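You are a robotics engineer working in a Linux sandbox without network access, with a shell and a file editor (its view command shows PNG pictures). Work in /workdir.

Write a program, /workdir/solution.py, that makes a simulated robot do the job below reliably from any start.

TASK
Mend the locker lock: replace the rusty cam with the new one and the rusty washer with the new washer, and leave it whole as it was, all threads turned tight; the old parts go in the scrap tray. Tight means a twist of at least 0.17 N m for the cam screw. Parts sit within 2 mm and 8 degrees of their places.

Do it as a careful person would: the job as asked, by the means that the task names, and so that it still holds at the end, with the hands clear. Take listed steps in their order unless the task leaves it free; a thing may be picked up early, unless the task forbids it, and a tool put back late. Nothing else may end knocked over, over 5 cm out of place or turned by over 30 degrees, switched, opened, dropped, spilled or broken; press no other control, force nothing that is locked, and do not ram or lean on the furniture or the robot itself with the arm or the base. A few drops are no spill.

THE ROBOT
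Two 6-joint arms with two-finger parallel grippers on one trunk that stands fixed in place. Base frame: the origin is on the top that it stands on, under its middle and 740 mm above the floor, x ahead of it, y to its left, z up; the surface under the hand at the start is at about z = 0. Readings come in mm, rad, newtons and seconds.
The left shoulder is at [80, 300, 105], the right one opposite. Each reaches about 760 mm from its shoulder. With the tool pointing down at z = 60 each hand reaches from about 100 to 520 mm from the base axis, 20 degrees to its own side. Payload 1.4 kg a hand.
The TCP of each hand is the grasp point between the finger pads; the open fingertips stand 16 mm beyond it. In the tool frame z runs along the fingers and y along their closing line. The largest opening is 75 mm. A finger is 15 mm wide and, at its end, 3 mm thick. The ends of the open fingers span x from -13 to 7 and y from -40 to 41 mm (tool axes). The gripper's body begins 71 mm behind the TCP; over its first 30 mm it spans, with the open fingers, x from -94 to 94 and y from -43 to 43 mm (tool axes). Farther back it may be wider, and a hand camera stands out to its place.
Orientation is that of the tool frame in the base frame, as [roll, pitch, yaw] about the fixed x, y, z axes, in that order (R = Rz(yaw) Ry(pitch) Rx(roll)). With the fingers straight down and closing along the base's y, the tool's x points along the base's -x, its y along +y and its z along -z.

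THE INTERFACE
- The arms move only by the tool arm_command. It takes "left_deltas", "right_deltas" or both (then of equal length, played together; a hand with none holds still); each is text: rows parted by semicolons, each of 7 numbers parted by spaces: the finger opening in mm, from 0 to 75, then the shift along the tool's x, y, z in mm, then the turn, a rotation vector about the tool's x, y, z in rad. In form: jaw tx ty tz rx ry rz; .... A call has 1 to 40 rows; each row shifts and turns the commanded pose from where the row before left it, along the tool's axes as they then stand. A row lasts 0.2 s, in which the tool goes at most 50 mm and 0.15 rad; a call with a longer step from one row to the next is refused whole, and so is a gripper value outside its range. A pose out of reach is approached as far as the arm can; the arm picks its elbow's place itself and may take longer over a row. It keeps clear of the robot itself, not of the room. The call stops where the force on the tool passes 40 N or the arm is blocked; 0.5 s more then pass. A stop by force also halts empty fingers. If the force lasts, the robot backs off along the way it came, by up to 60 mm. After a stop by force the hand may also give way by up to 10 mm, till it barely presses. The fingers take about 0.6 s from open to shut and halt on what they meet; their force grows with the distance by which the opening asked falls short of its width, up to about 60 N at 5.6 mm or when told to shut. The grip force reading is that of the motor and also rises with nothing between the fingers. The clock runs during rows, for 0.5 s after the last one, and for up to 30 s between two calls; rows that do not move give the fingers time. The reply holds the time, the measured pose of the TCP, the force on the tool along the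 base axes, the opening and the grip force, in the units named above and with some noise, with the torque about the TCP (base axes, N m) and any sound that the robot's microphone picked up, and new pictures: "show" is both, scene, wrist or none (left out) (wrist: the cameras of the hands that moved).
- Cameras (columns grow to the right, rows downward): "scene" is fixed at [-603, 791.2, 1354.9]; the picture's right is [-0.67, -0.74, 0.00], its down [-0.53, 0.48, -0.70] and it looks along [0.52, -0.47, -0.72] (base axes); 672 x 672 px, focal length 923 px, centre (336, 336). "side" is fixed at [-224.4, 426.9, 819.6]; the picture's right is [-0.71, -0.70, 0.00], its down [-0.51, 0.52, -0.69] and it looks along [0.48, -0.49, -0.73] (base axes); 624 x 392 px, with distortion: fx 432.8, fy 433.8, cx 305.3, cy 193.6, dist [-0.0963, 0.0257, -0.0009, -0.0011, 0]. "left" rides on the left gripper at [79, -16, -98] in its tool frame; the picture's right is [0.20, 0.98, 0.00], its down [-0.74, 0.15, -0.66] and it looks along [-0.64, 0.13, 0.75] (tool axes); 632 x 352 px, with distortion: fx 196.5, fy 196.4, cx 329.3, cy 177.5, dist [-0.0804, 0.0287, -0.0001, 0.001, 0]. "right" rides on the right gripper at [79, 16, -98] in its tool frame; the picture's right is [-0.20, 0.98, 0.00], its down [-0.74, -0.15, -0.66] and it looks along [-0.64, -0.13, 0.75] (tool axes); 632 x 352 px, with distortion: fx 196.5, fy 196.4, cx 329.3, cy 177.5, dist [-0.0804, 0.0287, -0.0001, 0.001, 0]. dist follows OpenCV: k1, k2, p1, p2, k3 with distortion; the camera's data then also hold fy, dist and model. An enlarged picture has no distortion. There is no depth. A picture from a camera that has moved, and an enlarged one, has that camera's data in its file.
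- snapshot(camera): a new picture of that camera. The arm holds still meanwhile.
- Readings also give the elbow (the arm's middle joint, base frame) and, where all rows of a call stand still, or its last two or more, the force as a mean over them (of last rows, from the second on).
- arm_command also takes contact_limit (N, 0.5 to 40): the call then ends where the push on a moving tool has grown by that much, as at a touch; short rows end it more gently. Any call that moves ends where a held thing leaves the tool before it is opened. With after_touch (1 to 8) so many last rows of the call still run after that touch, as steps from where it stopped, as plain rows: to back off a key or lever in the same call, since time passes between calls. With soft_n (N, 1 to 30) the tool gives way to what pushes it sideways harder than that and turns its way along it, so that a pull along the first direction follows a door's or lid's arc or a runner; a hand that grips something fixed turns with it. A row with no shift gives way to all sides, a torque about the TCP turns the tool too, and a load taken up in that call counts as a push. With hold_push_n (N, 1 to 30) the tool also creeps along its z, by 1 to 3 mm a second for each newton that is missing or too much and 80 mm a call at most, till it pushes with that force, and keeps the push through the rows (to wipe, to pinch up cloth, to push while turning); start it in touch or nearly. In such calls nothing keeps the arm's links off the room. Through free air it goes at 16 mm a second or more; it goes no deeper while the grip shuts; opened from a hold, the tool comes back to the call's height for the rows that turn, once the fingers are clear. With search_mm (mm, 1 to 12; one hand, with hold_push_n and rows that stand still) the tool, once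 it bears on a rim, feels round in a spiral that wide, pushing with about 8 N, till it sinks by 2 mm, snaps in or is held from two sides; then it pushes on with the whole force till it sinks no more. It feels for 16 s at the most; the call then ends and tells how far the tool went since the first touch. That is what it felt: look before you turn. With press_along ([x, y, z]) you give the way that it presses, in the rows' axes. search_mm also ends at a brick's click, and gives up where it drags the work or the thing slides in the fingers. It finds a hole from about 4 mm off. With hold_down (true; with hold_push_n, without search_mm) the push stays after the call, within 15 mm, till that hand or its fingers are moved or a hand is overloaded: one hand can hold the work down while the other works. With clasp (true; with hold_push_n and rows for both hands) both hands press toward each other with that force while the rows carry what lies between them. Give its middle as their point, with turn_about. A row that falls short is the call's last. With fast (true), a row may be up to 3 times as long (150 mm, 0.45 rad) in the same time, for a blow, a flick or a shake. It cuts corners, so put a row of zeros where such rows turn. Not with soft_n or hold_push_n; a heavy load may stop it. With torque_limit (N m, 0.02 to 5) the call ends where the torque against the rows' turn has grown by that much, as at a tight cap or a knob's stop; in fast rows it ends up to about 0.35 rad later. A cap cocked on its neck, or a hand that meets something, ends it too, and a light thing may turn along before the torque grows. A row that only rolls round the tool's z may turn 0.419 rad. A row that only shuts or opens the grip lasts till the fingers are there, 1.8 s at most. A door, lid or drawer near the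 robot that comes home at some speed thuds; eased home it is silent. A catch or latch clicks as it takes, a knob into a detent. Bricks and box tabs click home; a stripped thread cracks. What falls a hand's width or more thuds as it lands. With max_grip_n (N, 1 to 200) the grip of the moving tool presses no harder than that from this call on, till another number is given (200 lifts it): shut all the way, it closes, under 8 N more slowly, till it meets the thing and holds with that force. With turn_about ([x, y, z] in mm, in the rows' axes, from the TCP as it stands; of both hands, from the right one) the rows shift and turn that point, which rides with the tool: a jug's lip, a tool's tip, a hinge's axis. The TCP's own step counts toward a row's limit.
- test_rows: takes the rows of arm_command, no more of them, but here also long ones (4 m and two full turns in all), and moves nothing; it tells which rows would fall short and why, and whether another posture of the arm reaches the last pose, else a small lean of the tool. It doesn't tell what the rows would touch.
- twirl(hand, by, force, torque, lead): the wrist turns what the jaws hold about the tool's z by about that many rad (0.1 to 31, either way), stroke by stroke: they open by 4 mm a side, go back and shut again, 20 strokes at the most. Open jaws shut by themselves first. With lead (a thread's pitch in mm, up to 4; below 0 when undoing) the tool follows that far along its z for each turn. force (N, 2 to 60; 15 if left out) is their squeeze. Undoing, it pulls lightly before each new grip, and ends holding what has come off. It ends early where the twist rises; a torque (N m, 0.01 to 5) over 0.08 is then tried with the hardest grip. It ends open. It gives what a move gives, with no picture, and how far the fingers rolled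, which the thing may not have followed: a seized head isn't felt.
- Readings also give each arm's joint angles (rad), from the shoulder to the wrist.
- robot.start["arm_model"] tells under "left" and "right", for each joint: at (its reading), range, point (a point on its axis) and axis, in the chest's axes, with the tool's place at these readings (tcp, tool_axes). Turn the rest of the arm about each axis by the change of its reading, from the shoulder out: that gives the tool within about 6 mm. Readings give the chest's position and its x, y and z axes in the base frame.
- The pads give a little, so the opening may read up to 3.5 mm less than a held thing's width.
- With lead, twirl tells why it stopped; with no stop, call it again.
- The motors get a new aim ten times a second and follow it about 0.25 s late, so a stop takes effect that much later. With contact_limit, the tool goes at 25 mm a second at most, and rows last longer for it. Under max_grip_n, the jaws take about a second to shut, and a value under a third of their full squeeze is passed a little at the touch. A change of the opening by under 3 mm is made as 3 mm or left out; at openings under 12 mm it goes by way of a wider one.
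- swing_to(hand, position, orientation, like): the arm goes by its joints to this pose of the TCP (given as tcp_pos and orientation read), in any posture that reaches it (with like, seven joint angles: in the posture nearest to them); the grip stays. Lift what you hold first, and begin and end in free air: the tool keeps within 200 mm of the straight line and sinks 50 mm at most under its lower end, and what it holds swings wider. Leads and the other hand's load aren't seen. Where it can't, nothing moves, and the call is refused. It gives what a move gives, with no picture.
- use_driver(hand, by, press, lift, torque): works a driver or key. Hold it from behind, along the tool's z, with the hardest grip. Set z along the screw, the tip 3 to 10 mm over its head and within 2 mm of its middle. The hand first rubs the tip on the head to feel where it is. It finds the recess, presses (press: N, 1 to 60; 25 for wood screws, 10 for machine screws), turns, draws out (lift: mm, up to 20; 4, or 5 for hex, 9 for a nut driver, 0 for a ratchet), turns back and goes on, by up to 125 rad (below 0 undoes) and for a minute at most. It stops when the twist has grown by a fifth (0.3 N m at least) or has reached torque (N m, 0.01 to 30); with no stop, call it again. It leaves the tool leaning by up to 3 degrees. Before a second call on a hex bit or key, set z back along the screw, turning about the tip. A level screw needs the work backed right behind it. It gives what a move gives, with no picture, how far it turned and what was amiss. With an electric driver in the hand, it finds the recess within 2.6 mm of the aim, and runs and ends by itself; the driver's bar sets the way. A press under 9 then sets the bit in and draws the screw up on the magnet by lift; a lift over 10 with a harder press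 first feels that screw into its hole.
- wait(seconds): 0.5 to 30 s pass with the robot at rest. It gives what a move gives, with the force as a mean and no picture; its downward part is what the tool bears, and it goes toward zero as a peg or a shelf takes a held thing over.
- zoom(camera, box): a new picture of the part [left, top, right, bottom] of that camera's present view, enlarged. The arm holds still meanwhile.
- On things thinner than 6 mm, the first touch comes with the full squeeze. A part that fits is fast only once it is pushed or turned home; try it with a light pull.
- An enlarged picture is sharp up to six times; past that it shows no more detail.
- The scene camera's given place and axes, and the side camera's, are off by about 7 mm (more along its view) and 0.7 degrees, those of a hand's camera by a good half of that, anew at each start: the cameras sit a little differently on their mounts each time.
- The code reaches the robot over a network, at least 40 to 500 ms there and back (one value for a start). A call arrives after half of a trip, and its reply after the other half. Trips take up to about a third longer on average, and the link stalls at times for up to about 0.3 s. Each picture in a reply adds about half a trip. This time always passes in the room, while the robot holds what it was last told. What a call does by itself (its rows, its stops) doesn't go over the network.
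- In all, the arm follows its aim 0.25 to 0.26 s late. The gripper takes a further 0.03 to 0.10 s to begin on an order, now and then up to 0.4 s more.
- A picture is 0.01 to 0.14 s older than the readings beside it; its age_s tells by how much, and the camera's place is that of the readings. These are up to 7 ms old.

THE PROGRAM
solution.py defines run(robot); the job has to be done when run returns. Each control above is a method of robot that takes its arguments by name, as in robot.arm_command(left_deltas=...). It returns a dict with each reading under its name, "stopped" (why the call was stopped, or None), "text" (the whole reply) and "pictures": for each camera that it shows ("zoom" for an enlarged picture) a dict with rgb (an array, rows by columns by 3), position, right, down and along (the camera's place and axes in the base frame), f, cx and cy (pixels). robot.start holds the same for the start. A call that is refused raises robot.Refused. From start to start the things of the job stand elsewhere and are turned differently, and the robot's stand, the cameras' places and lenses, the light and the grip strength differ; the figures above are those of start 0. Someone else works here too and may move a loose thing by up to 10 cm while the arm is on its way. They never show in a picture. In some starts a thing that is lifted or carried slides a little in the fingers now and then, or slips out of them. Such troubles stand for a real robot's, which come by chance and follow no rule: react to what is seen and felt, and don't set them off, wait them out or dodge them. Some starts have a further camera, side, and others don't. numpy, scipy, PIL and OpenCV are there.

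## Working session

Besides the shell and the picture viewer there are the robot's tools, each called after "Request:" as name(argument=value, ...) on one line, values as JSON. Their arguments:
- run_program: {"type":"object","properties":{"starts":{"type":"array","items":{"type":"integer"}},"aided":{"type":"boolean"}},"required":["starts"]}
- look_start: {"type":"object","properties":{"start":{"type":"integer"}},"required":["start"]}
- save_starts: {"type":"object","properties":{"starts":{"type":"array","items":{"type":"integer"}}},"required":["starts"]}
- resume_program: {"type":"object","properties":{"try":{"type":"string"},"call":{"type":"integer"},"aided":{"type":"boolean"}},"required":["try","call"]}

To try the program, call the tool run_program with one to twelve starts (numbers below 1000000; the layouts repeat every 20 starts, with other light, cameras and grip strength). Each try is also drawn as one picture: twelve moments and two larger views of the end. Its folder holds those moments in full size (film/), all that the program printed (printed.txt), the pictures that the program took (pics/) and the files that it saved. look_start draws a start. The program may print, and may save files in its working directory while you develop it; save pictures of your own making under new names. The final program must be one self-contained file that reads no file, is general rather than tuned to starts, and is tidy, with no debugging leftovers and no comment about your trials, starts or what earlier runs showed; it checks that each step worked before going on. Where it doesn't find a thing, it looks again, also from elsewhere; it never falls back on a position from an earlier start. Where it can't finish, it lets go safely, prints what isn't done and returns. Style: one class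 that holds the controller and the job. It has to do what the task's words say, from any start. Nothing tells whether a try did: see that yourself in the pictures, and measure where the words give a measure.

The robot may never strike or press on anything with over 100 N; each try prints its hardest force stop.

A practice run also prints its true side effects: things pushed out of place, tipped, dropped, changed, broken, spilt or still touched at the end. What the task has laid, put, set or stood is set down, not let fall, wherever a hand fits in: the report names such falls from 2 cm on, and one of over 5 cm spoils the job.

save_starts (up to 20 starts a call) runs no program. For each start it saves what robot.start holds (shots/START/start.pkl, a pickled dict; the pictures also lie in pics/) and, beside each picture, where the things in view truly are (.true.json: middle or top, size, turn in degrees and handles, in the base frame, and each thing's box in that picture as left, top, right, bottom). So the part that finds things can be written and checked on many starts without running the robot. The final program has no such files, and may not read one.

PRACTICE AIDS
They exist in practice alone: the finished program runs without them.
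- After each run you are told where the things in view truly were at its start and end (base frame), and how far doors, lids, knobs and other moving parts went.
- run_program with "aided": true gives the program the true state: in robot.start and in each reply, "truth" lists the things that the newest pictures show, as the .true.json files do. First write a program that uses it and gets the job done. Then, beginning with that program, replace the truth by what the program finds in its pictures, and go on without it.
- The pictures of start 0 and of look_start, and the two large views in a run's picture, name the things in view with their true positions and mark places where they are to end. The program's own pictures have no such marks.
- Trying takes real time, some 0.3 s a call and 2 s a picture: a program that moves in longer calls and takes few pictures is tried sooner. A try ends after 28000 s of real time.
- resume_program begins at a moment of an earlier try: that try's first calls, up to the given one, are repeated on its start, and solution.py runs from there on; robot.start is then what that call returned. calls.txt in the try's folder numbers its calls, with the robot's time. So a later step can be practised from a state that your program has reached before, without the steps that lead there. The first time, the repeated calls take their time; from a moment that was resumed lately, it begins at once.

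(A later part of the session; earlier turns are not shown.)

```bash
cd /workdir; ls; wc -l src/*.py core.py; cat build.sh; cat src/10_geometry.py src/20_shapes.py
```

```text
__pycache__
build.sh
core.py
pics
runs
shots
solution.py
src
start0
tools
    81 src/10_geometry.py
   132 src/20_shapes.py
   192 src/30_vision.py
   254 src/50_controller.py
   104 src/60_sight.py
   291 src/70_screw.py
   209 src/75_parts.py
    95 src/78_seat.py
    82 src/90_job.py
  1440 core.py
  2880 total
#!/bin/sh
cd /workdir && cat src/*.py > core.py && python3 -c "import core"
"""Mend the locker lock: swap its cam and washer for new ones and tighten the screw again.

Lengths are in mm, poses are 4 x 4 matrices in the base frame. A part's own frame lies in the middle
of its hole on the top face, with z up and x along the cam's tongue. The arms' readings are only
locally true, so each thing is measured with the camera of the hand that is about to touch it.
"""
from contextlib import suppress
from functools import partial
from itertools import product
from types import SimpleNamespace as Record

import cv2
import numpy as np
from scipy.spatial.transform import Rotation

# ------------------------------------------------------------------------------------- geometry


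def rotation(vector):
    return cv2.Rodrigues(np.asarray(vector, float).reshape(3, 1))[0]


def rotvec(matrix):
    return Rotation.from_matrix(matrix[:3, :3]).as_rotvec()


def frame(turn=np.eye(3), place=(0, 0, 0)):
    pose = np.eye(4)
    pose[:3, :3], pose[:3, 3] = turn, place
    return pose


def inverse(pose):
    return frame(pose[:3, :3].T, -pose[:3, :3].T @ pose[:3, 3])


def shift(x=0, y=0, z=0):
    return frame(place=(x, y, z))


def spin(x=0, y=0, z=0):
    """A turn by a rotation vector in degrees."""
    return frame(rotation(np.radians([x, y, z])))


def apply(pose, points):
    return np.asarray(points, float) @ pose[:3, :3].T + pose[:3, 3]


def blend(start, end, share):
    step = inverse(start) @ end
    return start @ frame(rotation(rotvec(step) * share), step[:3, 3] * share)


def yaw_of(pose):
    return np.degrees(np.arctan2(pose[1, 0], pose[0, 0]))


def tilt_of(pose):
    return np.degrees(np.arccos(min(1, abs(pose[2, 2]))))


def level(pose):
    return shift(*pose[:3, 3]) @ spin(z=yaw_of(pose))


def wrap(degrees, period=360):
    return (degrees + period / 2) % period - period / 2


def reaching(heading, lean=0):
    """The tool pose that has the fingertips' lowest edge at the origin.

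    The hand faces along the heading, with its camera behind it, and points that way by the lean.
    """
    contact = 1.4 + np.clip(lean / 6, -4, 4)
    corner = 7 if lean > 0 else -4.2
    rise = (corner - contact) * np.sin(np.radians(lean))
    return shift(z=rise) @ spin(z=heading) @ spin(y=180 - lean) @ shift(-contact, 0, -16)


# --------------------------------------------------------------------------------------- shapes


def arc(radius, first=0, last=360, centre=(0, 0)):
    angles = np.radians(np.linspace(first, last, max(4, int(abs(last - first) / 7.5)) + 1))
    return np.c_[np.cos(angles), np.sin(angles)] * radius + centre


def rectangle(length, width, centre=(0, 0)):
    return np.array([[-1, -1], [1, -1], [1, 1], [-1, 1], [-1, -1]]) * (length / 2, width / 2) + centre


def prism(outline, *heights):
    return np.vstack([np.c_[outline, np.full(len(outline), z)] for z in heights])


def edges(corners, step=.8, underside=False):
    """Samples along a line of points: place, direction, and whether only a facing wall shows it."""
    rows, corners = [], np.asarray(corners, float)
    for a, b in zip(corners[:-1], corners[1:]):
        length = np.linalg.norm(b - a)
        count = max(1, round(length / step))
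        if length > 1e-6:
            rows += [[*(a + (b - a) * (k + .5) / count), *(b - a) / length, underside]
                     for k in range(count)]
    return np.array(rows)


def plate(outlines, top, bottom, step=.8):
    return np.vstack([edges(prism(outline, z), step, z == bottom)
                      for z in (top, bottom) for outline in outlines])


def washer_outline():
    quarter = np.vstack([[[14.5, -1.5], [14.5, 1.5]], arc(15.96, 5.4, 84.6)])
    return np.vstack([quarter @ spin(z=90 * k)[:2, :2].T for k in range(4)] + [quarter[:1]])


def cam_outline():
    return np.vstack([arc(12, 80, 280), arc(3, -80, 0, (30, -4)), arc(3, 0, 80, (30, 4)),
                      arc(12, 80, 280)[:1]])


def fingertips(opening):
    """The fingers' edges that a hand's camera sees, in the tool's axes, from the fingers' end."""
    rows = []
    for side in (1, -1):
        inner = opening / 2 + .1
        for a, b, step in (((4.5, 0, 16), (-3, 0, 16), .7), ((-5.6, 0, 14.5), (-18.5, 0, 0), 1.5),
                           ((6.7, 1.2, 15.3), (6.7, 2.1, 15.3), .15), ((7, 3.18, 13), (7.1, 5.73, -2), 1)):
            rows.append(edges((np.array([a, b]) + (0, inner, -16)) * (1, side, 1), step))
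    return Record(edges=np.vstack(rows), size=35)


def finger_solids(opening):
    """Convex pieces of the two fingers, in the tool frame."""
    sections = [(16, -4.5, 3), (-10, -28, 7.5), (-58, -70, 28)]
    return [np.array([(x, side * (opening / 2 + y), z) for z, front, thick in pair
                      for x in (front, 7.2) for y in (0, thick)])
            for side in (1, -1) for pair in (sections[:2], sections[1:])]


def hand_points(opening):
    """Points on the fingers and on the gripper's body, in the tool frame."""
    fingers = [(solid[:4] + (solid[4:8] - solid[:4]) * share) * (1, side, 1)
               for solid in finger_solids(opening)[:2] for side in (1, -1)
               for share in np.linspace(0, 1, 9)]
    fingers += [(ring + ring[::-1]) / 2 for ring in fingers]
    return np.vstack(fingers + [list(product(np.linspace(-94, 100, 9), (-46, 0, 46), (-71, -120)))])


HOLE = rectangle(9.6, 9.6)[::-1]
WASHER_OUTLINE, CAM_OUTLINE = washer_outline(), cam_outline()
PITCH = 1.
BLOCK_AT, RAILS_AT = (0, -33), [(x, 25.5) for x in (-51.5, -29.5, 15.5, 49)]

# A shape has edges, points on its face that show its colour, a size and a period of symmetry.
# A grip is a heading, an offset along x, the width between the fingers, and a cost.
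WASHER = Record(edges=plate([WASHER_OUTLINE, HOLE], 0, -3), outline=WASHER_OUTLINE, size=32,
                period=90, face=arc(10)[::4],
                grips=[(heading, 0, 32, .5 if heading % 90 else 0) for heading in range(0, 360, 15)])
CAM = Record(edges=plate([CAM_OUTLINE, HOLE], 0, -3), outline=CAM_OUTLINE, size=40, period=360,
             face=np.vstack([arc(9.5)[::6], rectangle(12, 7, (21, 0))]),
             grips=[(0, 0, 24, 0), (180, 0, 24, 0), (90, 10.5, 45, 4), (270, 10.5, 45, 4)])
STACK = Record(edges=np.vstack([plate([CAM_OUTLINE], 0, -3), plate([WASHER_OUTLINE], -3, -6)]),
               solids=[prism(CAM_OUTLINE, 0, -3)], size=42, period=360,
               face=np.vstack([arc(11)[::6], rectangle(12, 7, (21, 0))]))
SCREW = Record(edges=np.vstack([plate([arc(7.5)], 1, 0), edges(prism(arc(4.5), 5)),
                                *[edges(prism(arc(5.5), z), underside=True) for z in (1, 3.8)]]),
               solids=[prism(arc(5.5), 1, 4.4)], size=20, period=360,
               head=np.vstack([prism(arc(7.5), 0, 1), prism(arc(5.2), 5)]))
SCREW.hull = np.vstack([SCREW.head, prism(arc(2.5), -10)])
BORE = Record(edges=edges(prism(arc(2.5), -.2), .3), size=8)
SPINDLE = Record(edges=np.vstack([BORE.edges, edges(prism(rectangle(9, 9), -.2))]), size=12)
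BARE_LOCK = Record(edges=np.vstack([SPINDLE.edges, edges(prism(arc(9), -6))]), size=20,
                   solids=[prism(rectangle(9, 9), -.2, -5.9)])
LOCK_WITH_WASHER = Record(edges=np.vstack([SPINDLE.edges, plate([WASHER_OUTLINE], -3, -6)]), size=32)
OPEN_LOCK = Record(edges=np.vstack([SPINDLE.edges, STACK.edges]), solids=STACK.solids, size=42)
LOOSE_SCREW = Record(edges=np.vstack([SCREW.edges, edges(prism(arc(2.25), -10), .3, underside=True)]),
                     solids=SCREW.solids + [prism(arc(7.5), 0, 1)], size=20)
BLOCK = Record(edges=np.vstack([plate([rectangle(28, 22)], 0, -12), edges(prism(arc(3.5), 0), .3)]), size=28)
TRAY = Record(edges=plate([rectangle(130, 110)], 0, -30, 4), size=150, period=180,
              face=np.vstack([rectangle(100, 80), rectangle(50, 40)]))
BOARD = Record(edges=np.vstack([plate([rectangle(140, 100)], 0, -8, 4),
                                edges(prism(rectangle(28, 22, BLOCK_AT), 12), 3),
                                edges(prism(arc(3.5, centre=BLOCK_AT)[::3], 12), 2),
                                *[edges(prism(rectangle(5, 26, at), 8), 4) for at in RAILS_AT[:2]]]),
               size=100, period=360, face=np.vstack([rectangle(120, 80), rectangle(60, 30)]))

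# Obstacles: the middle of the top, length, width and corner radius, in the frame of a thing.
MAST = [((0, 0, 55), 0, 0, 50), ((0, 0, 105), 0, 0, 33), ((0, 0, 900), 0, 0, 25)]
DOOR = [((-106, -21, -12), 248, 198, 0), ((-128, -21, -12), 170, 238, 0)]
FITTINGS = [((0, 0, 0), 140, 100, 0), ((*BLOCK_AT, 18), 28, 22, 0),
            *[((*at, 8), 5, 26, 0) for at in RAILS_AT]]
SPARE_CAM = [((10.5, 0, 0), 45, 24, 0)]

# How the old parts look while they lie on the spindle.
MOUNTED = {"rusty cam": Record(**vars(CAM) | vars(OPEN_LOCK)),
           "rusty washer": Record(**vars(WASHER) | {"edges": LOCK_WITH_WASHER.edges + 3 * np.eye(7)[2]})}

# A colour is a tint and its spread.
BRASS, STEEL, RUST = (.24, .88, .14, .3), (.01, .07, .12, .17), (.45, .33, .14, .18)
WOOD, RED = (.19, .36, .14, .18), (1, .1, .35, .25)

# The things to be found: shape, colour, and the heights at which the top face may lie.
THINGS = {
    "lock": (STACK, RUST, (60,)), "tray": (TRAY, RED, (30,)), "board": (BOARD, WOOD, (8,)),
    "new washer": (WASHER, BRASS, (6, 40)), "new cam": (CAM, STEEL, (4, 19, 40)),
    "rusty washer": (WASHER, RUST, (6, 40)), "rusty cam": (CAM, RUST, (6, 40)),
}
```

```bash
cd /workdir; cat src/30_vision.py
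```

```text
# --------------------------------------------------------------------------------------- vision


def camera_pose(picture):
    axes = np.c_[picture["right"], picture["down"], picture["along"]]
    return frame(Rotation.from_matrix(axes).as_matrix(), picture["position"])


def make_view(picture, pose):
    """A picture with its camera. Its screens are pixel tests for what stands in front."""
    image = cv2.GaussianBlur(picture["rgb"].astype(np.float32), (0, 0), .8)
    return Record(image=image, pose=pose, focal=picture["f"], screens=[],
                  centre=np.array([picture["cx"], picture["cy"]]))


def project(view, points):
    local = apply(inverse(view.pose), points)
    return view.centre + view.focal * local[..., :2] / np.maximum(local[..., 2:], 1)


def in_picture(view, pixels, border=3):
    return ((pixels > border) & (pixels < np.array(view.image.shape[1::-1]) - border)).all(-1)


def sample(image, pixels):
    grid = np.clip(pixels - .5, -9, 9999).astype(np.float32).reshape(len(pixels), -1, 2)
    values = cv2.remap(image, grid, None, cv2.INTER_LINEAR, borderMode=cv2.BORDER_REPLICATE)
    return values.reshape(pixels.shape[:-1] + image.shape[2:])


def silhouette(view, points, grow=2.5):
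    """A test for whether pixels lie within the convex outline of these points."""
    hull = cv2.convexHull(project(view, points).astype(np.float32))[:, 0]
    sides = np.roll(hull, -1, 0) - hull
    normals = sides[:, ::-1] * (1, -1) / (np.linalg.norm(sides, axis=1)[:, None] + 1e-9)
    return lambda pixels: (pixels @ normals.T - (hull * normals).sum(1) < grow).all(-1)


def plate_screen(view, pose, outline):
    """A test for whether pixels are covered by a plate with a square hole."""
    body = silhouette(view, apply(pose, prism(outline, 0, -3)))
    top, bottom = (silhouette(view, apply(pose, prism(HOLE, z)), -2.5) for z in (0, -3))
    return lambda pixels: body(pixels) & ~(top(pixels) & bottom(pixels))


def facing(rows, eye):
    """Which edges aren't hidden beneath their own wall from an eye in the shape's frame."""
    sight = eye - rows[:, :3]
    sight /= np.linalg.norm(sight, axis=1)[:, None]
    return (rows[:, 6] == 0) | (rows[:, 4] * sight[:, 0] - rows[:, 3] * sight[:, 1] > .12)


def shown_edges(view, shape, pose):
    """The edges of a shape that the camera can see."""
    rows = shape.edges
    shown = facing(rows, apply(inverse(pose), view.pose[:3, 3]))
    pixels = project(view, apply(pose, rows[:, :3]))
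    for solid in getattr(shape, "solids", ()):
        below = rows[:, 2] < solid[:, 2].min() + .01
        shown &= ~(below & silhouette(view, apply(pose, solid), -.5)(pixels))
    return rows[shown & unscreened(view, pixels)]


def find_edges(view, points, directions, reach):
    """For each edge point: its normal in the picture, the way to the picture's edge, and a weight."""
    pixels = project(view, points)
    along = project(view, points + directions * .1) - pixels
    along /= np.linalg.norm(along, axis=1)[:, None] + 1e-9
    normals = along[:, ::-1] * (1, -1)
    steps = np.arange(-int(2 * reach) - 4, int(2 * reach) + 5) / 2
    grid = (pixels[:, None, None] + steps[:, None, None] * normals[:, None, None]
            + np.array([-1.5, 0, 1.5])[:, None] * along[:, None, None])
    profile = sample(view.image, grid).mean(2)
    slope = np.linalg.norm(profile[:, 4:] - profile[:, :-4], axis=2)
    slope *= 5 / np.sqrt(profile.mean((1, 2)) + 10)[:, None]
    steps, middle = steps[3:-3], slope[:, 1:-1]
    peaks = (middle >= slope[:, :-2]) & (middle >= slope[:, 2:])
    best = (peaks * middle / (middle + 6) * np.exp(-(steps / reach) ** 2)).argmax(1)
    each = np.arange(len(best))
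    a, b, c = (slope[each, best + k] for k in range(3))
    offsets = steps[best] + np.clip((a - c) / np.minimum(a - 2 * b + c, -1e-6), -2, 2) / 4
    return normals, offsets, peaks[each, best] * b ** 2 / (b ** 2 + 9)


def fit(view, shape, pose, slack=(8, 8, 8, 6, 6, 8), reach=1.8):
    """Pull a shape's edges onto the picture's. The slack (mm, degrees) ties it to the first pose."""
    prior, stiffness = pose, np.diag(1 / np.r_[slack[:3], np.radians(slack[3:])] ** 2)
    scale = view.focal / np.linalg.norm(pose[:3, 3] - view.pose[:3, 3])
    for span in np.geomspace(max(3, reach * scale), 2.5, 9):
        rows = shown_edges(view, shape, pose)
        if len(rows) < 8:
            return Record(pose=pose, score=0., share=0.)
        points = apply(pose, rows[:, :3])
        normals, offsets, weights = find_edges(view, points, rows[:, 3:6] @ pose[:3, :3].T, span)
        local = apply(inverse(view.pose), points)
        pull = np.c_[normals, -(normals * local[:, :2]).sum(1) / local[:, 2]] * view.focal / local[:, 2:]
        pull = pull @ view.pose[:3, :3].T @ pose[:3, :3]
        jacobian = np.c_[pull, np.cross(rows[:, :3], pull)]
        back, step = inverse(pose) @ prior, np.zeros(6)
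        for width in np.array([.6, .4, .3, .25]) * span:
            trust = weights / (1 + ((offsets - jacobian @ step) / width) ** 2) ** 2 / max(1, span / 3) ** 2
            step = np.linalg.solve(jacobian.T @ (jacobian * trust[:, None]) + stiffness,
                                   jacobian.T @ (trust * offsets)
                                   + stiffness @ np.r_[back[:3, 3], rotvec(back)])
        pose = pose @ frame(rotation(step[3:]), step[:3])
    agreement = weights * np.exp(-.5 * (offsets - jacobian @ step) ** 2)
    return Record(pose=pose, score=agreement.mean(), share=len(rows) / len(shape.edges))


def tint(rgb):
    """How much redder than green and how much greener than blue, whatever the brightness."""
    logs = np.log(rgb + 12)
    return logs[..., :2] - logs[..., 1:]


def likeness(rgb, colour):
    """From 0 to 1, how well pixels agree with a colour: its tint and the spread of that."""
    return np.exp(-.5 * (((tint(rgb) - colour[:2]) / colour[2:]) ** 2).sum(-1) ** 2).astype(np.float32)


def unscreened(view, pixels):
    seen = in_picture(view, pixels)
    for screen in view.screens:
        seen &= ~screen(pixels)
    return seen


def edge_maps(view, plane, scale, cells, colour):
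    """The picture laid onto a plane: how strong its edges are in eight directions, then its colour."""
    native = view.focal / np.linalg.norm(plane[:3, 3] - view.pose[:3, 3])
    image = cv2.GaussianBlur(view.image, (0, 0), max(.3, .5 * native / scale))
    axis = np.arange(-cells, cells + 1) / scale
    pixels = project(view, apply(plane, np.dstack([*np.meshgrid(axis, axis), np.zeros((len(axis),) * 2)])))
    seen, top = unscreened(view, pixels), cv2.GaussianBlur(sample(image, pixels), (0, 0), .8)
    dx, dy = (cv2.Sobel(np.log(top + 12), cv2.CV_32F, k, 1 - k) / 8 for k in (1, 0))
    slopes = [np.linalg.norm(dx * float(np.cos(a)) + dy * float(np.sin(a)), axis=2)
              for a in np.arange(8) * np.pi / 8]
    slopes = [np.maximum(slopes[k] - .7 * slopes[k - 4], 0) for k in range(8)]
    maps = [np.where(seen, slope / (slope + .05), np.float32(.2)) for slope in slopes]
    return maps + [np.where(seen, likeness(top, colour), np.float32(.4))] if colour else maps


def candidates(view, shape, colour, around, radius, yaws=(0,), heights=(0,), tilts=((0, 0),)):
    """Scores and poses, best first, where a shape shows in planes near that of a given pose."""
    scale = min(44 / shape.size, 1.2 * view.focal / np.linalg.norm(around[:3, 3] - view.pose[:3, 3]))
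    rows = shape.edges[(shape.edges[:, 6] == 0) | (radius < 100)]
    rows = rows[::max(1, len(rows) // 100)]
    pad = int((np.linalg.norm(rows[:, :2], axis=1) + 2 * np.abs(rows[:, 2])).max() * scale) + 2
    free, found = int(radius * scale), []

    def gather(maps, points, layers):
        cells = np.clip(np.round(points * scale), -pad, pad).astype(int) + pad
        return sum(maps[k][y:y + 2 * free + 1, x:x + 2 * free + 1]
                   for (x, y), k in zip(cells, layers)) / len(cells)

    for height, tilt in product(heights, tilts):
        plane = around @ shift(z=height) @ spin(*tilt)
        maps = edge_maps(view, plane, scale, free + pad, colour)
        eye = apply(inverse(plane), view.pose[:3, 3])
        for yaw in yaws:
            shown = rows[facing(rows, apply(spin(z=-yaw), eye))]
            ends = apply(spin(z=yaw), [shown[:, :3], shown[:, :3] + shown[:, 3:6]]) - eye
            points, ahead = eye[:2] - ends[..., :2] * eye[2] / ends[..., 2:]
            across = np.arctan2(*(ahead - points).T[::-1]) * 8 / np.pi + 4
            score = gather(maps, points, np.round(across).astype(int) % 8)
            if colour:
                score *= .25 + gather(maps, shape.face @ spin(z=yaw)[:2, :2].T, [8] * len(shape.face))
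            y, x = np.unravel_index(score.argmax(), score.shape)
            found.append((score[y, x], plane @ shift((x - free) / scale, (y - free) / scale) @ spin(z=yaw)))
    return sorted(found, key=lambda each: -each[0])


def measure(view, shape, starts, colour=None, least=.55, **options):
    """The best fit of a shape from several first poses, or None if the shape isn't there."""
    best = max((fit(view, shape, pose, **options) for pose in starts), key=lambda each: each.score)
    if best.score < least or best.share < .25:
        return None
    if colour:
        pixels = project(view, apply(best.pose, prism(shape.face, 0)))
        seen = unscreened(view, pixels)
        if not seen.any() or likeness(sample(view.image, pixels)[seen], colour).mean() < .35:
            return None
    return best.pose


def search(view, shape, guess, radius, colour=None, yaws=(-6, 0, 6), heights=(-5, 0, 5), tilts=((0, 0),),
           **options):
    """The pose of a shape within a radius of a guess, or None."""
    starts = [pose for _, pose in candidates(view, shape, colour, guess, radius, yaws, heights, tilts)[:5]]
    return measure(view, shape, [guess] + starts, colour, reach=shape.size / 18, **options)
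```

```bash
cd /workdir; cat src/50_controller.py
```

```text
# ------------------------------------------------------------------------------------ the robot

JOINTS = [0, 1, 3, 4, 5, 6]
DEAD_BAND = np.array([8, 25, 17, 19, 19, 13]) * 1e-3  # rad that a joint may rest off its command
BREAKAWAY = np.array([[10, 30, 20, 19, 18, 12], [10, 22, 20, 19, 18, 12]]) * 1e-3
JOINT_SETS = np.array(list(product([0, 1], repeat=6))[1:], float)
FINGERTIPS, SCREW_TIP = shift(z=16), shift(z=-10)
TRAVEL_HEIGHT, FREE_AHEAD = 130, 370
HOVER = 30  # height over a grip from which it is looked at
GRIP_DEPTH = 2.5  # how far the fingertips reach below a plate's top face
HEAD_GRIP = 1.7  # height of the fingertips over the underside of the screw's flange
HEAD_HOLD = shift(z=HEAD_GRIP) @ reaching(0)
ON_SPINDLE = 2.8  # height of a plate that lies on the spindle's end
SNUG, TIGHT = .1, (.22, .2, .18)  # N m; the lower twists are for fingers that slip at the higher
RUN_UP = 45  # degrees of free turn, which a stop on torque needs to tell the joints' friction
AIMS = [(0, 0), (0, -.5), (0, .5), (.7, 0), (-.7, 0), (0, -1), (0, 1)]  # tried around a hole's middle
LEANING = [(0, 0), *arc(15)[:-1:8], *arc(28)[:-1:4]]  # tilts at which a loose plate is looked for
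LEANS = (0, 5, 10, 15, 20, 25, 30, -10)
PARKING_COST, RELAY_COST = 12, 100
OLD_PARTS, NEW_PARTS = ("rusty cam", "rusty washer"), ("new washer", "new cam")
SPOTS = {"tray": list(product((-24, 0, 24), (-14, 0, 14), (-26,))), "board": [(-43, -18, 0), (43, -18, 0)]}
STROKE = 105  # degrees that the hand turns to either side of the arm's direction
VIEWPOINTS = [(200, 190, 10), (300, 200, 0), (240, 110, 60),  # x, y and heading toward the middle
              (300, 330, -20), (170, 100, 30), (340, 80, 30), (230, 300, 90), (200, 380, -30)]


class Unfinished(Exception):
    """A step that could not be done."""


class LockRepair:
    def __init__(self, robot):
        self.robot = robot
        self.left, self.right = self.hands = [self.make_hand(name) for name in ("left", "right")]
        self.read(robot.start)
        for hand in self.hands:
            hand.aim, hand.command = hand.joints, hand.pose
            hand.stated_mount = inverse(hand.pose) @ camera_pose(robot.start["pictures"][hand.name])
            hand.mount = hand.stated_mount
        self.places, self.ring, self.laid, self.failed = {}, {}, [], []
        self.screw_parked = False

    # -- kinematics

    def make_hand(self, name):
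        start = self.robot.start
        model, picture = start["arm_model"][name], start["pictures"][name]
        chest = np.array(start["chest position"])
        axes = np.array(model["axis"])[JOINTS]
        tool = Rotation.from_matrix(np.array(model["tool_axes"]).T).as_matrix()
        return Record(
            name=name, side=1 if name == "left" else -1, jaw=75, held=None, lock=None,
            rest=np.array(model["at"])[JOINTS], limits=np.array(model["range"])[JOINTS] + (.002, -.002),
            points=np.array(model["point"])[JOINTS] + chest,
            axes=axes / np.linalg.norm(axes, axis=1)[:, None],
            tool=frame(tool, model["tcp"] + chest), breakaway=BREAKAWAY.copy(),
            focal=picture["f"], centre=np.array([picture["cx"], picture["cy"]]),
            size=np.array(picture["rgb"].shape[1::-1]))

    @staticmethod
    def forward(hand, joints):
        """The tool's pose and Jacobian at these joint angles."""
        pose, axes, points = np.eye(4), [], []
        for axis, point, angle in zip(hand.axes, hand.points, joints - hand.rest):
            axes.append(pose[:3, :3] @ axis)
            points.append(apply(pose, point))
            turn = rotation(axis * angle)
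            pose = pose @ frame(turn, point - turn @ point)
        pose = pose @ hand.tool
        return pose, np.vstack([np.cross(axes, pose[:3, 3] - points).T, np.transpose(axes)])

    @staticmethod
    def miss(pose, goal):
        return np.r_[goal[:3, 3] - pose[:3, 3], rotvec(goal @ inverse(pose))]

    def approach(self, hand, goal, joints):
        """The joint angles near these that come closest to a pose, and by how many mm they miss it."""
        low, high = hand.limits.T
        weight = np.array([1, 1, 1, 200, 200, 200])
        for _ in range(16):
            pose, jacobian = self.forward(hand, joints)
            error, jacobian = self.miss(pose, goal) * weight, jacobian * weight[:, None]
            if np.abs(error).max() < .002:
                break
            pull = jacobian.T @ error
            jacobian *= np.where(pull < 0, joints > low, joints < high)
            damping = np.eye(6) * (1 + np.linalg.norm(error))
            step = np.linalg.solve(jacobian.T @ jacobian + damping, jacobian.T @ error)
            joints = np.clip(joints + step * .3 / max(.3, np.abs(step).max()), low, high)
        return joints, np.linalg.norm(error)

    def posture(self, hand, goal, margin=.04):
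        """Joint angles for a pose, and whether they reach it with a margin to their limits."""
        bearing = self.bearing(hand, goal[:3, 3])
        base, roll = np.radians([bearing, wrap(yaw_of(goal) + 180 - bearing)]) * np.sign(hand.axes[[0, 5], 2])
        joints, missed = self.approach(hand, goal, np.array([base, .4, 1.5, 1.1, np.pi / 2, roll]))
        return joints, missed < .1 and np.abs(joints[:, None] - hand.limits).min() > margin

    @staticmethod
    def bearing(hand, point):
        x, y = point[:2] - hand.points[0, :2]
        return np.degrees(np.arctan2(y, x))

    # -- motion

    def read(self, reply):
        for hand in self.hands:
            turn = Rotation.from_euler("xyz", reply[hand.name + "_orientation"]).as_matrix()
            hand.pose = frame(turn, reply[hand.name + "_tcp_pos"])
            coarse = np.array(reply[hand.name + "_joint angles"])[JOINTS]
            hand.joints = self.approach(hand, hand.pose, coarse)[0]
            hand.width = reply[hand.name + "_gripper_width"]
        return reply

    def aim_here(self, hand):
        """Command the pose that the hand has, since a stop leaves the command at an unknown place."""
        hand.aim, hand.command = hand.joints, hand.pose
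        angles = Rotation.from_matrix(hand.pose[:3, :3]).as_euler("xyz")
        with suppress(self.robot.Refused):
            self.read(self.robot.swing_to(hand=hand.name, position=hand.pose[:3, 3].tolist(),
                                          orientation=angles.tolist(),
                                          like=np.insert(hand.joints, 2, 0).tolist()))

    def stations(self, hand, start, end):
        """The fewest tool poses between two sets of joint angles such that each step fits a row."""
        count = int(np.abs(end - start).max() / .145) + 1
        while True:
            poses = [self.forward(hand, joints)[0] for joints in np.linspace(start, end, count + 1)]
            steps = [self.miss(a, b) for a, b in zip(poses, poses[1:])]
            if all(np.linalg.norm(s[:3]) < 30 and np.linalg.norm(s[3:]) < .145 for s in steps):
                return poses[1:]
            count += 1

    @staticmethod
    def row(hand, pose):
        """The row that takes the command to a pose, rounded as the robot does, so no error adds up."""
        step = inverse(hand.command) @ pose
        move, turn = step[:3, 3].round(1), np.radians(np.degrees(rotvec(step)).round(2))
        hand.command = hand.command @ frame(rotation(turn), move)
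        return " ".join(f"{x:.6f}" for x in (hand.jaw, *move, *turn))

    def play(self, hand, path, jaw=None, **limits):
        """Run through joint angles, a row or more for each. Tells why it was stopped, if it was."""
        if jaw is not None:
            hand.jaw = jaw
        rows = []
        for joints in np.clip(path, *hand.limits.T):
            rows += [self.row(hand, pose) for pose in self.stations(hand, hand.aim, joints)]
            hand.aim = joints
        for first in range(0, len(rows), 40):
            limits[hand.name + "_deltas"] = ";".join(rows[first:first + 40])
            stopped = self.read(self.robot.arm_command(**limits))["stopped"]
            if stopped:
                self.aim_here(hand)
                return stopped
        return None

    def line(self, hand, goal, step=20, start=None):
        """Joint angles along the straight way to a pose, or as close to it as the arm gets."""
        joints = hand.aim if start is None else start
        pose, path = self.forward(hand, joints)[0], []
        whole = self.miss(pose, goal)
        count = int(max(np.linalg.norm(whole[:3]) / step, np.linalg.norm(whole[3:]) / .14)) + 1
        for k in range(1, count + 1):
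            joints = self.approach(hand, blend(pose, goal, k / count), joints)[0]
            path.append(joints)
        return path

    @staticmethod
    def shake(joints):
        """A dying shake about these joint angles, which leaves friction nothing to hold."""
        swing = DEAD_BAND * [1, 1, -1, 1, 1, 1]
        sizes = np.linspace(1.5, .9, 8) * np.resize([1, -1], 8)
        return [joints + swing * size for size in np.repeat(sizes, 2)] + [joints]

    def glide(self, hand, goal, **options):
        path = self.line(hand, goal)
        return self.play(hand, path + self.shake(path[-1]), **options)

    def overhead(self, hand, pose):
        """Joint angles at travel height over a pose, drawn in as far as the reach demands."""
        inward = spin(z=self.bearing(hand, pose[:3, 3]))[:3, 0] * -1
        for back in range(0, 70, 10):
            lifted = shift(*inward * back) @ shift(z=max(0, TRAVEL_HEIGHT - pose[2, 3])) @ pose
            joints, reached = self.posture(hand, lifted)
            if reached:
                break
        return joints

    def way_up(self, hand):
        return self.line(hand, self.forward(hand, self.overhead(hand, hand.command))[0])

    def crossing(self, hand, start, end):
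        """Joint angles for a swing between two postures, drawn back from the leaflet behind the door."""
        limit = max(FREE_AHEAD, *(self.forward(hand, joints)[0][0, 3] for joints in (start, end)))
        path = []
        for joints in np.linspace(start, end, int(np.abs(end - start).max() / .13) + 2)[1:]:
            pose = self.forward(hand, joints)[0]
            path.append(self.approach(hand, shift(min(0, limit - pose[0, 3])) @ pose, joints)[0])
        return path

    def travel(self, hand, goal, **options):
        """Go up, across and down to a pose."""
        path = self.way_up(hand)
        path += self.crossing(hand, path[-1], self.overhead(hand, goal))
        self.play(hand, path + self.line(hand, goal, start=path[-1]), **options)

    def rise(self, hand, height):
        self.play(hand, self.line(hand, shift(z=height) @ hand.pose, step=6, start=hand.joints))

    def trim(self, hand, goal, tolerance, tries=12, learn=True, point=FINGERTIPS):
        """Nudge single joints past their friction until a point of the tool is within mm and degrees."""
        weight = 1 / np.r_[tolerance[:3], np.radians([tolerance[3]] * 3)]
        for done in range(tries + 1):
            error = self.miss(hand.pose @ point, goal @ point) * weight
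            if (close := (np.abs(error) < (1, 1, 1, 2, 2, 2)).all()) or done == tries:
                return close
            jacobian = self.forward(hand, hand.joints)[1]
            jacobian[:3] += np.cross(jacobian[3:].T, hand.pose[:3, :3] @ point[:3, 3]).T
            self.nudge(hand, self.best_nudge(jacobian * weight[:, None], error), learn)

    @staticmethod
    def best_nudge(jacobian, error):
        """The joint steps that promise the least error, given that each step scatters."""
        effect = (jacobian ** 2).sum(0)
        choices = []
        for used in JOINT_SETS:
            part = jacobian * used
            step = np.linalg.solve(part.T @ part + np.diag(effect * .04), part.T @ error)
            scatter = effect @ (used * .0005 ** 2 + .04 * step ** 2)
            choices.append((((error - part @ step) ** 2).sum() + scatter, step))
        step = min(choices, key=lambda choice: choice[0])[1]
        return step * min(1, .03 / np.abs(step).max())

    def nudge(self, hand, step, learn=True):
        before, entry = hand.joints, ((step > 0).astype(int), np.arange(6))
        size = np.abs(step)
        kick = np.sign(step) * (hand.breakaway[entry] + np.minimum(size / .7, size + .003))
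        self.play(hand, [before + kick, before + kick, before + step])
        if learn:
            short = (size - (hand.joints - before) * np.sign(step)) * (size > 0) * (size < .008)
            hand.breakaway[entry] += np.clip(.5 * short, -.003, .002)
            hand.breakaway = np.clip(hand.breakaway, .4 * BREAKAWAY, 1.6 * BREAKAWAY)

    def set_jaw(self, hand, opening, **options):
        self.play(hand, [hand.aim], jaw=opening, **options)

    def let_go(self, hand, opening):
        """Take the push off the hand, open it and lift it away."""
        self.play(hand, [hand.joints])
        self.set_jaw(hand, opening)
        hand.held = None
        self.rise(hand, HOVER)
```

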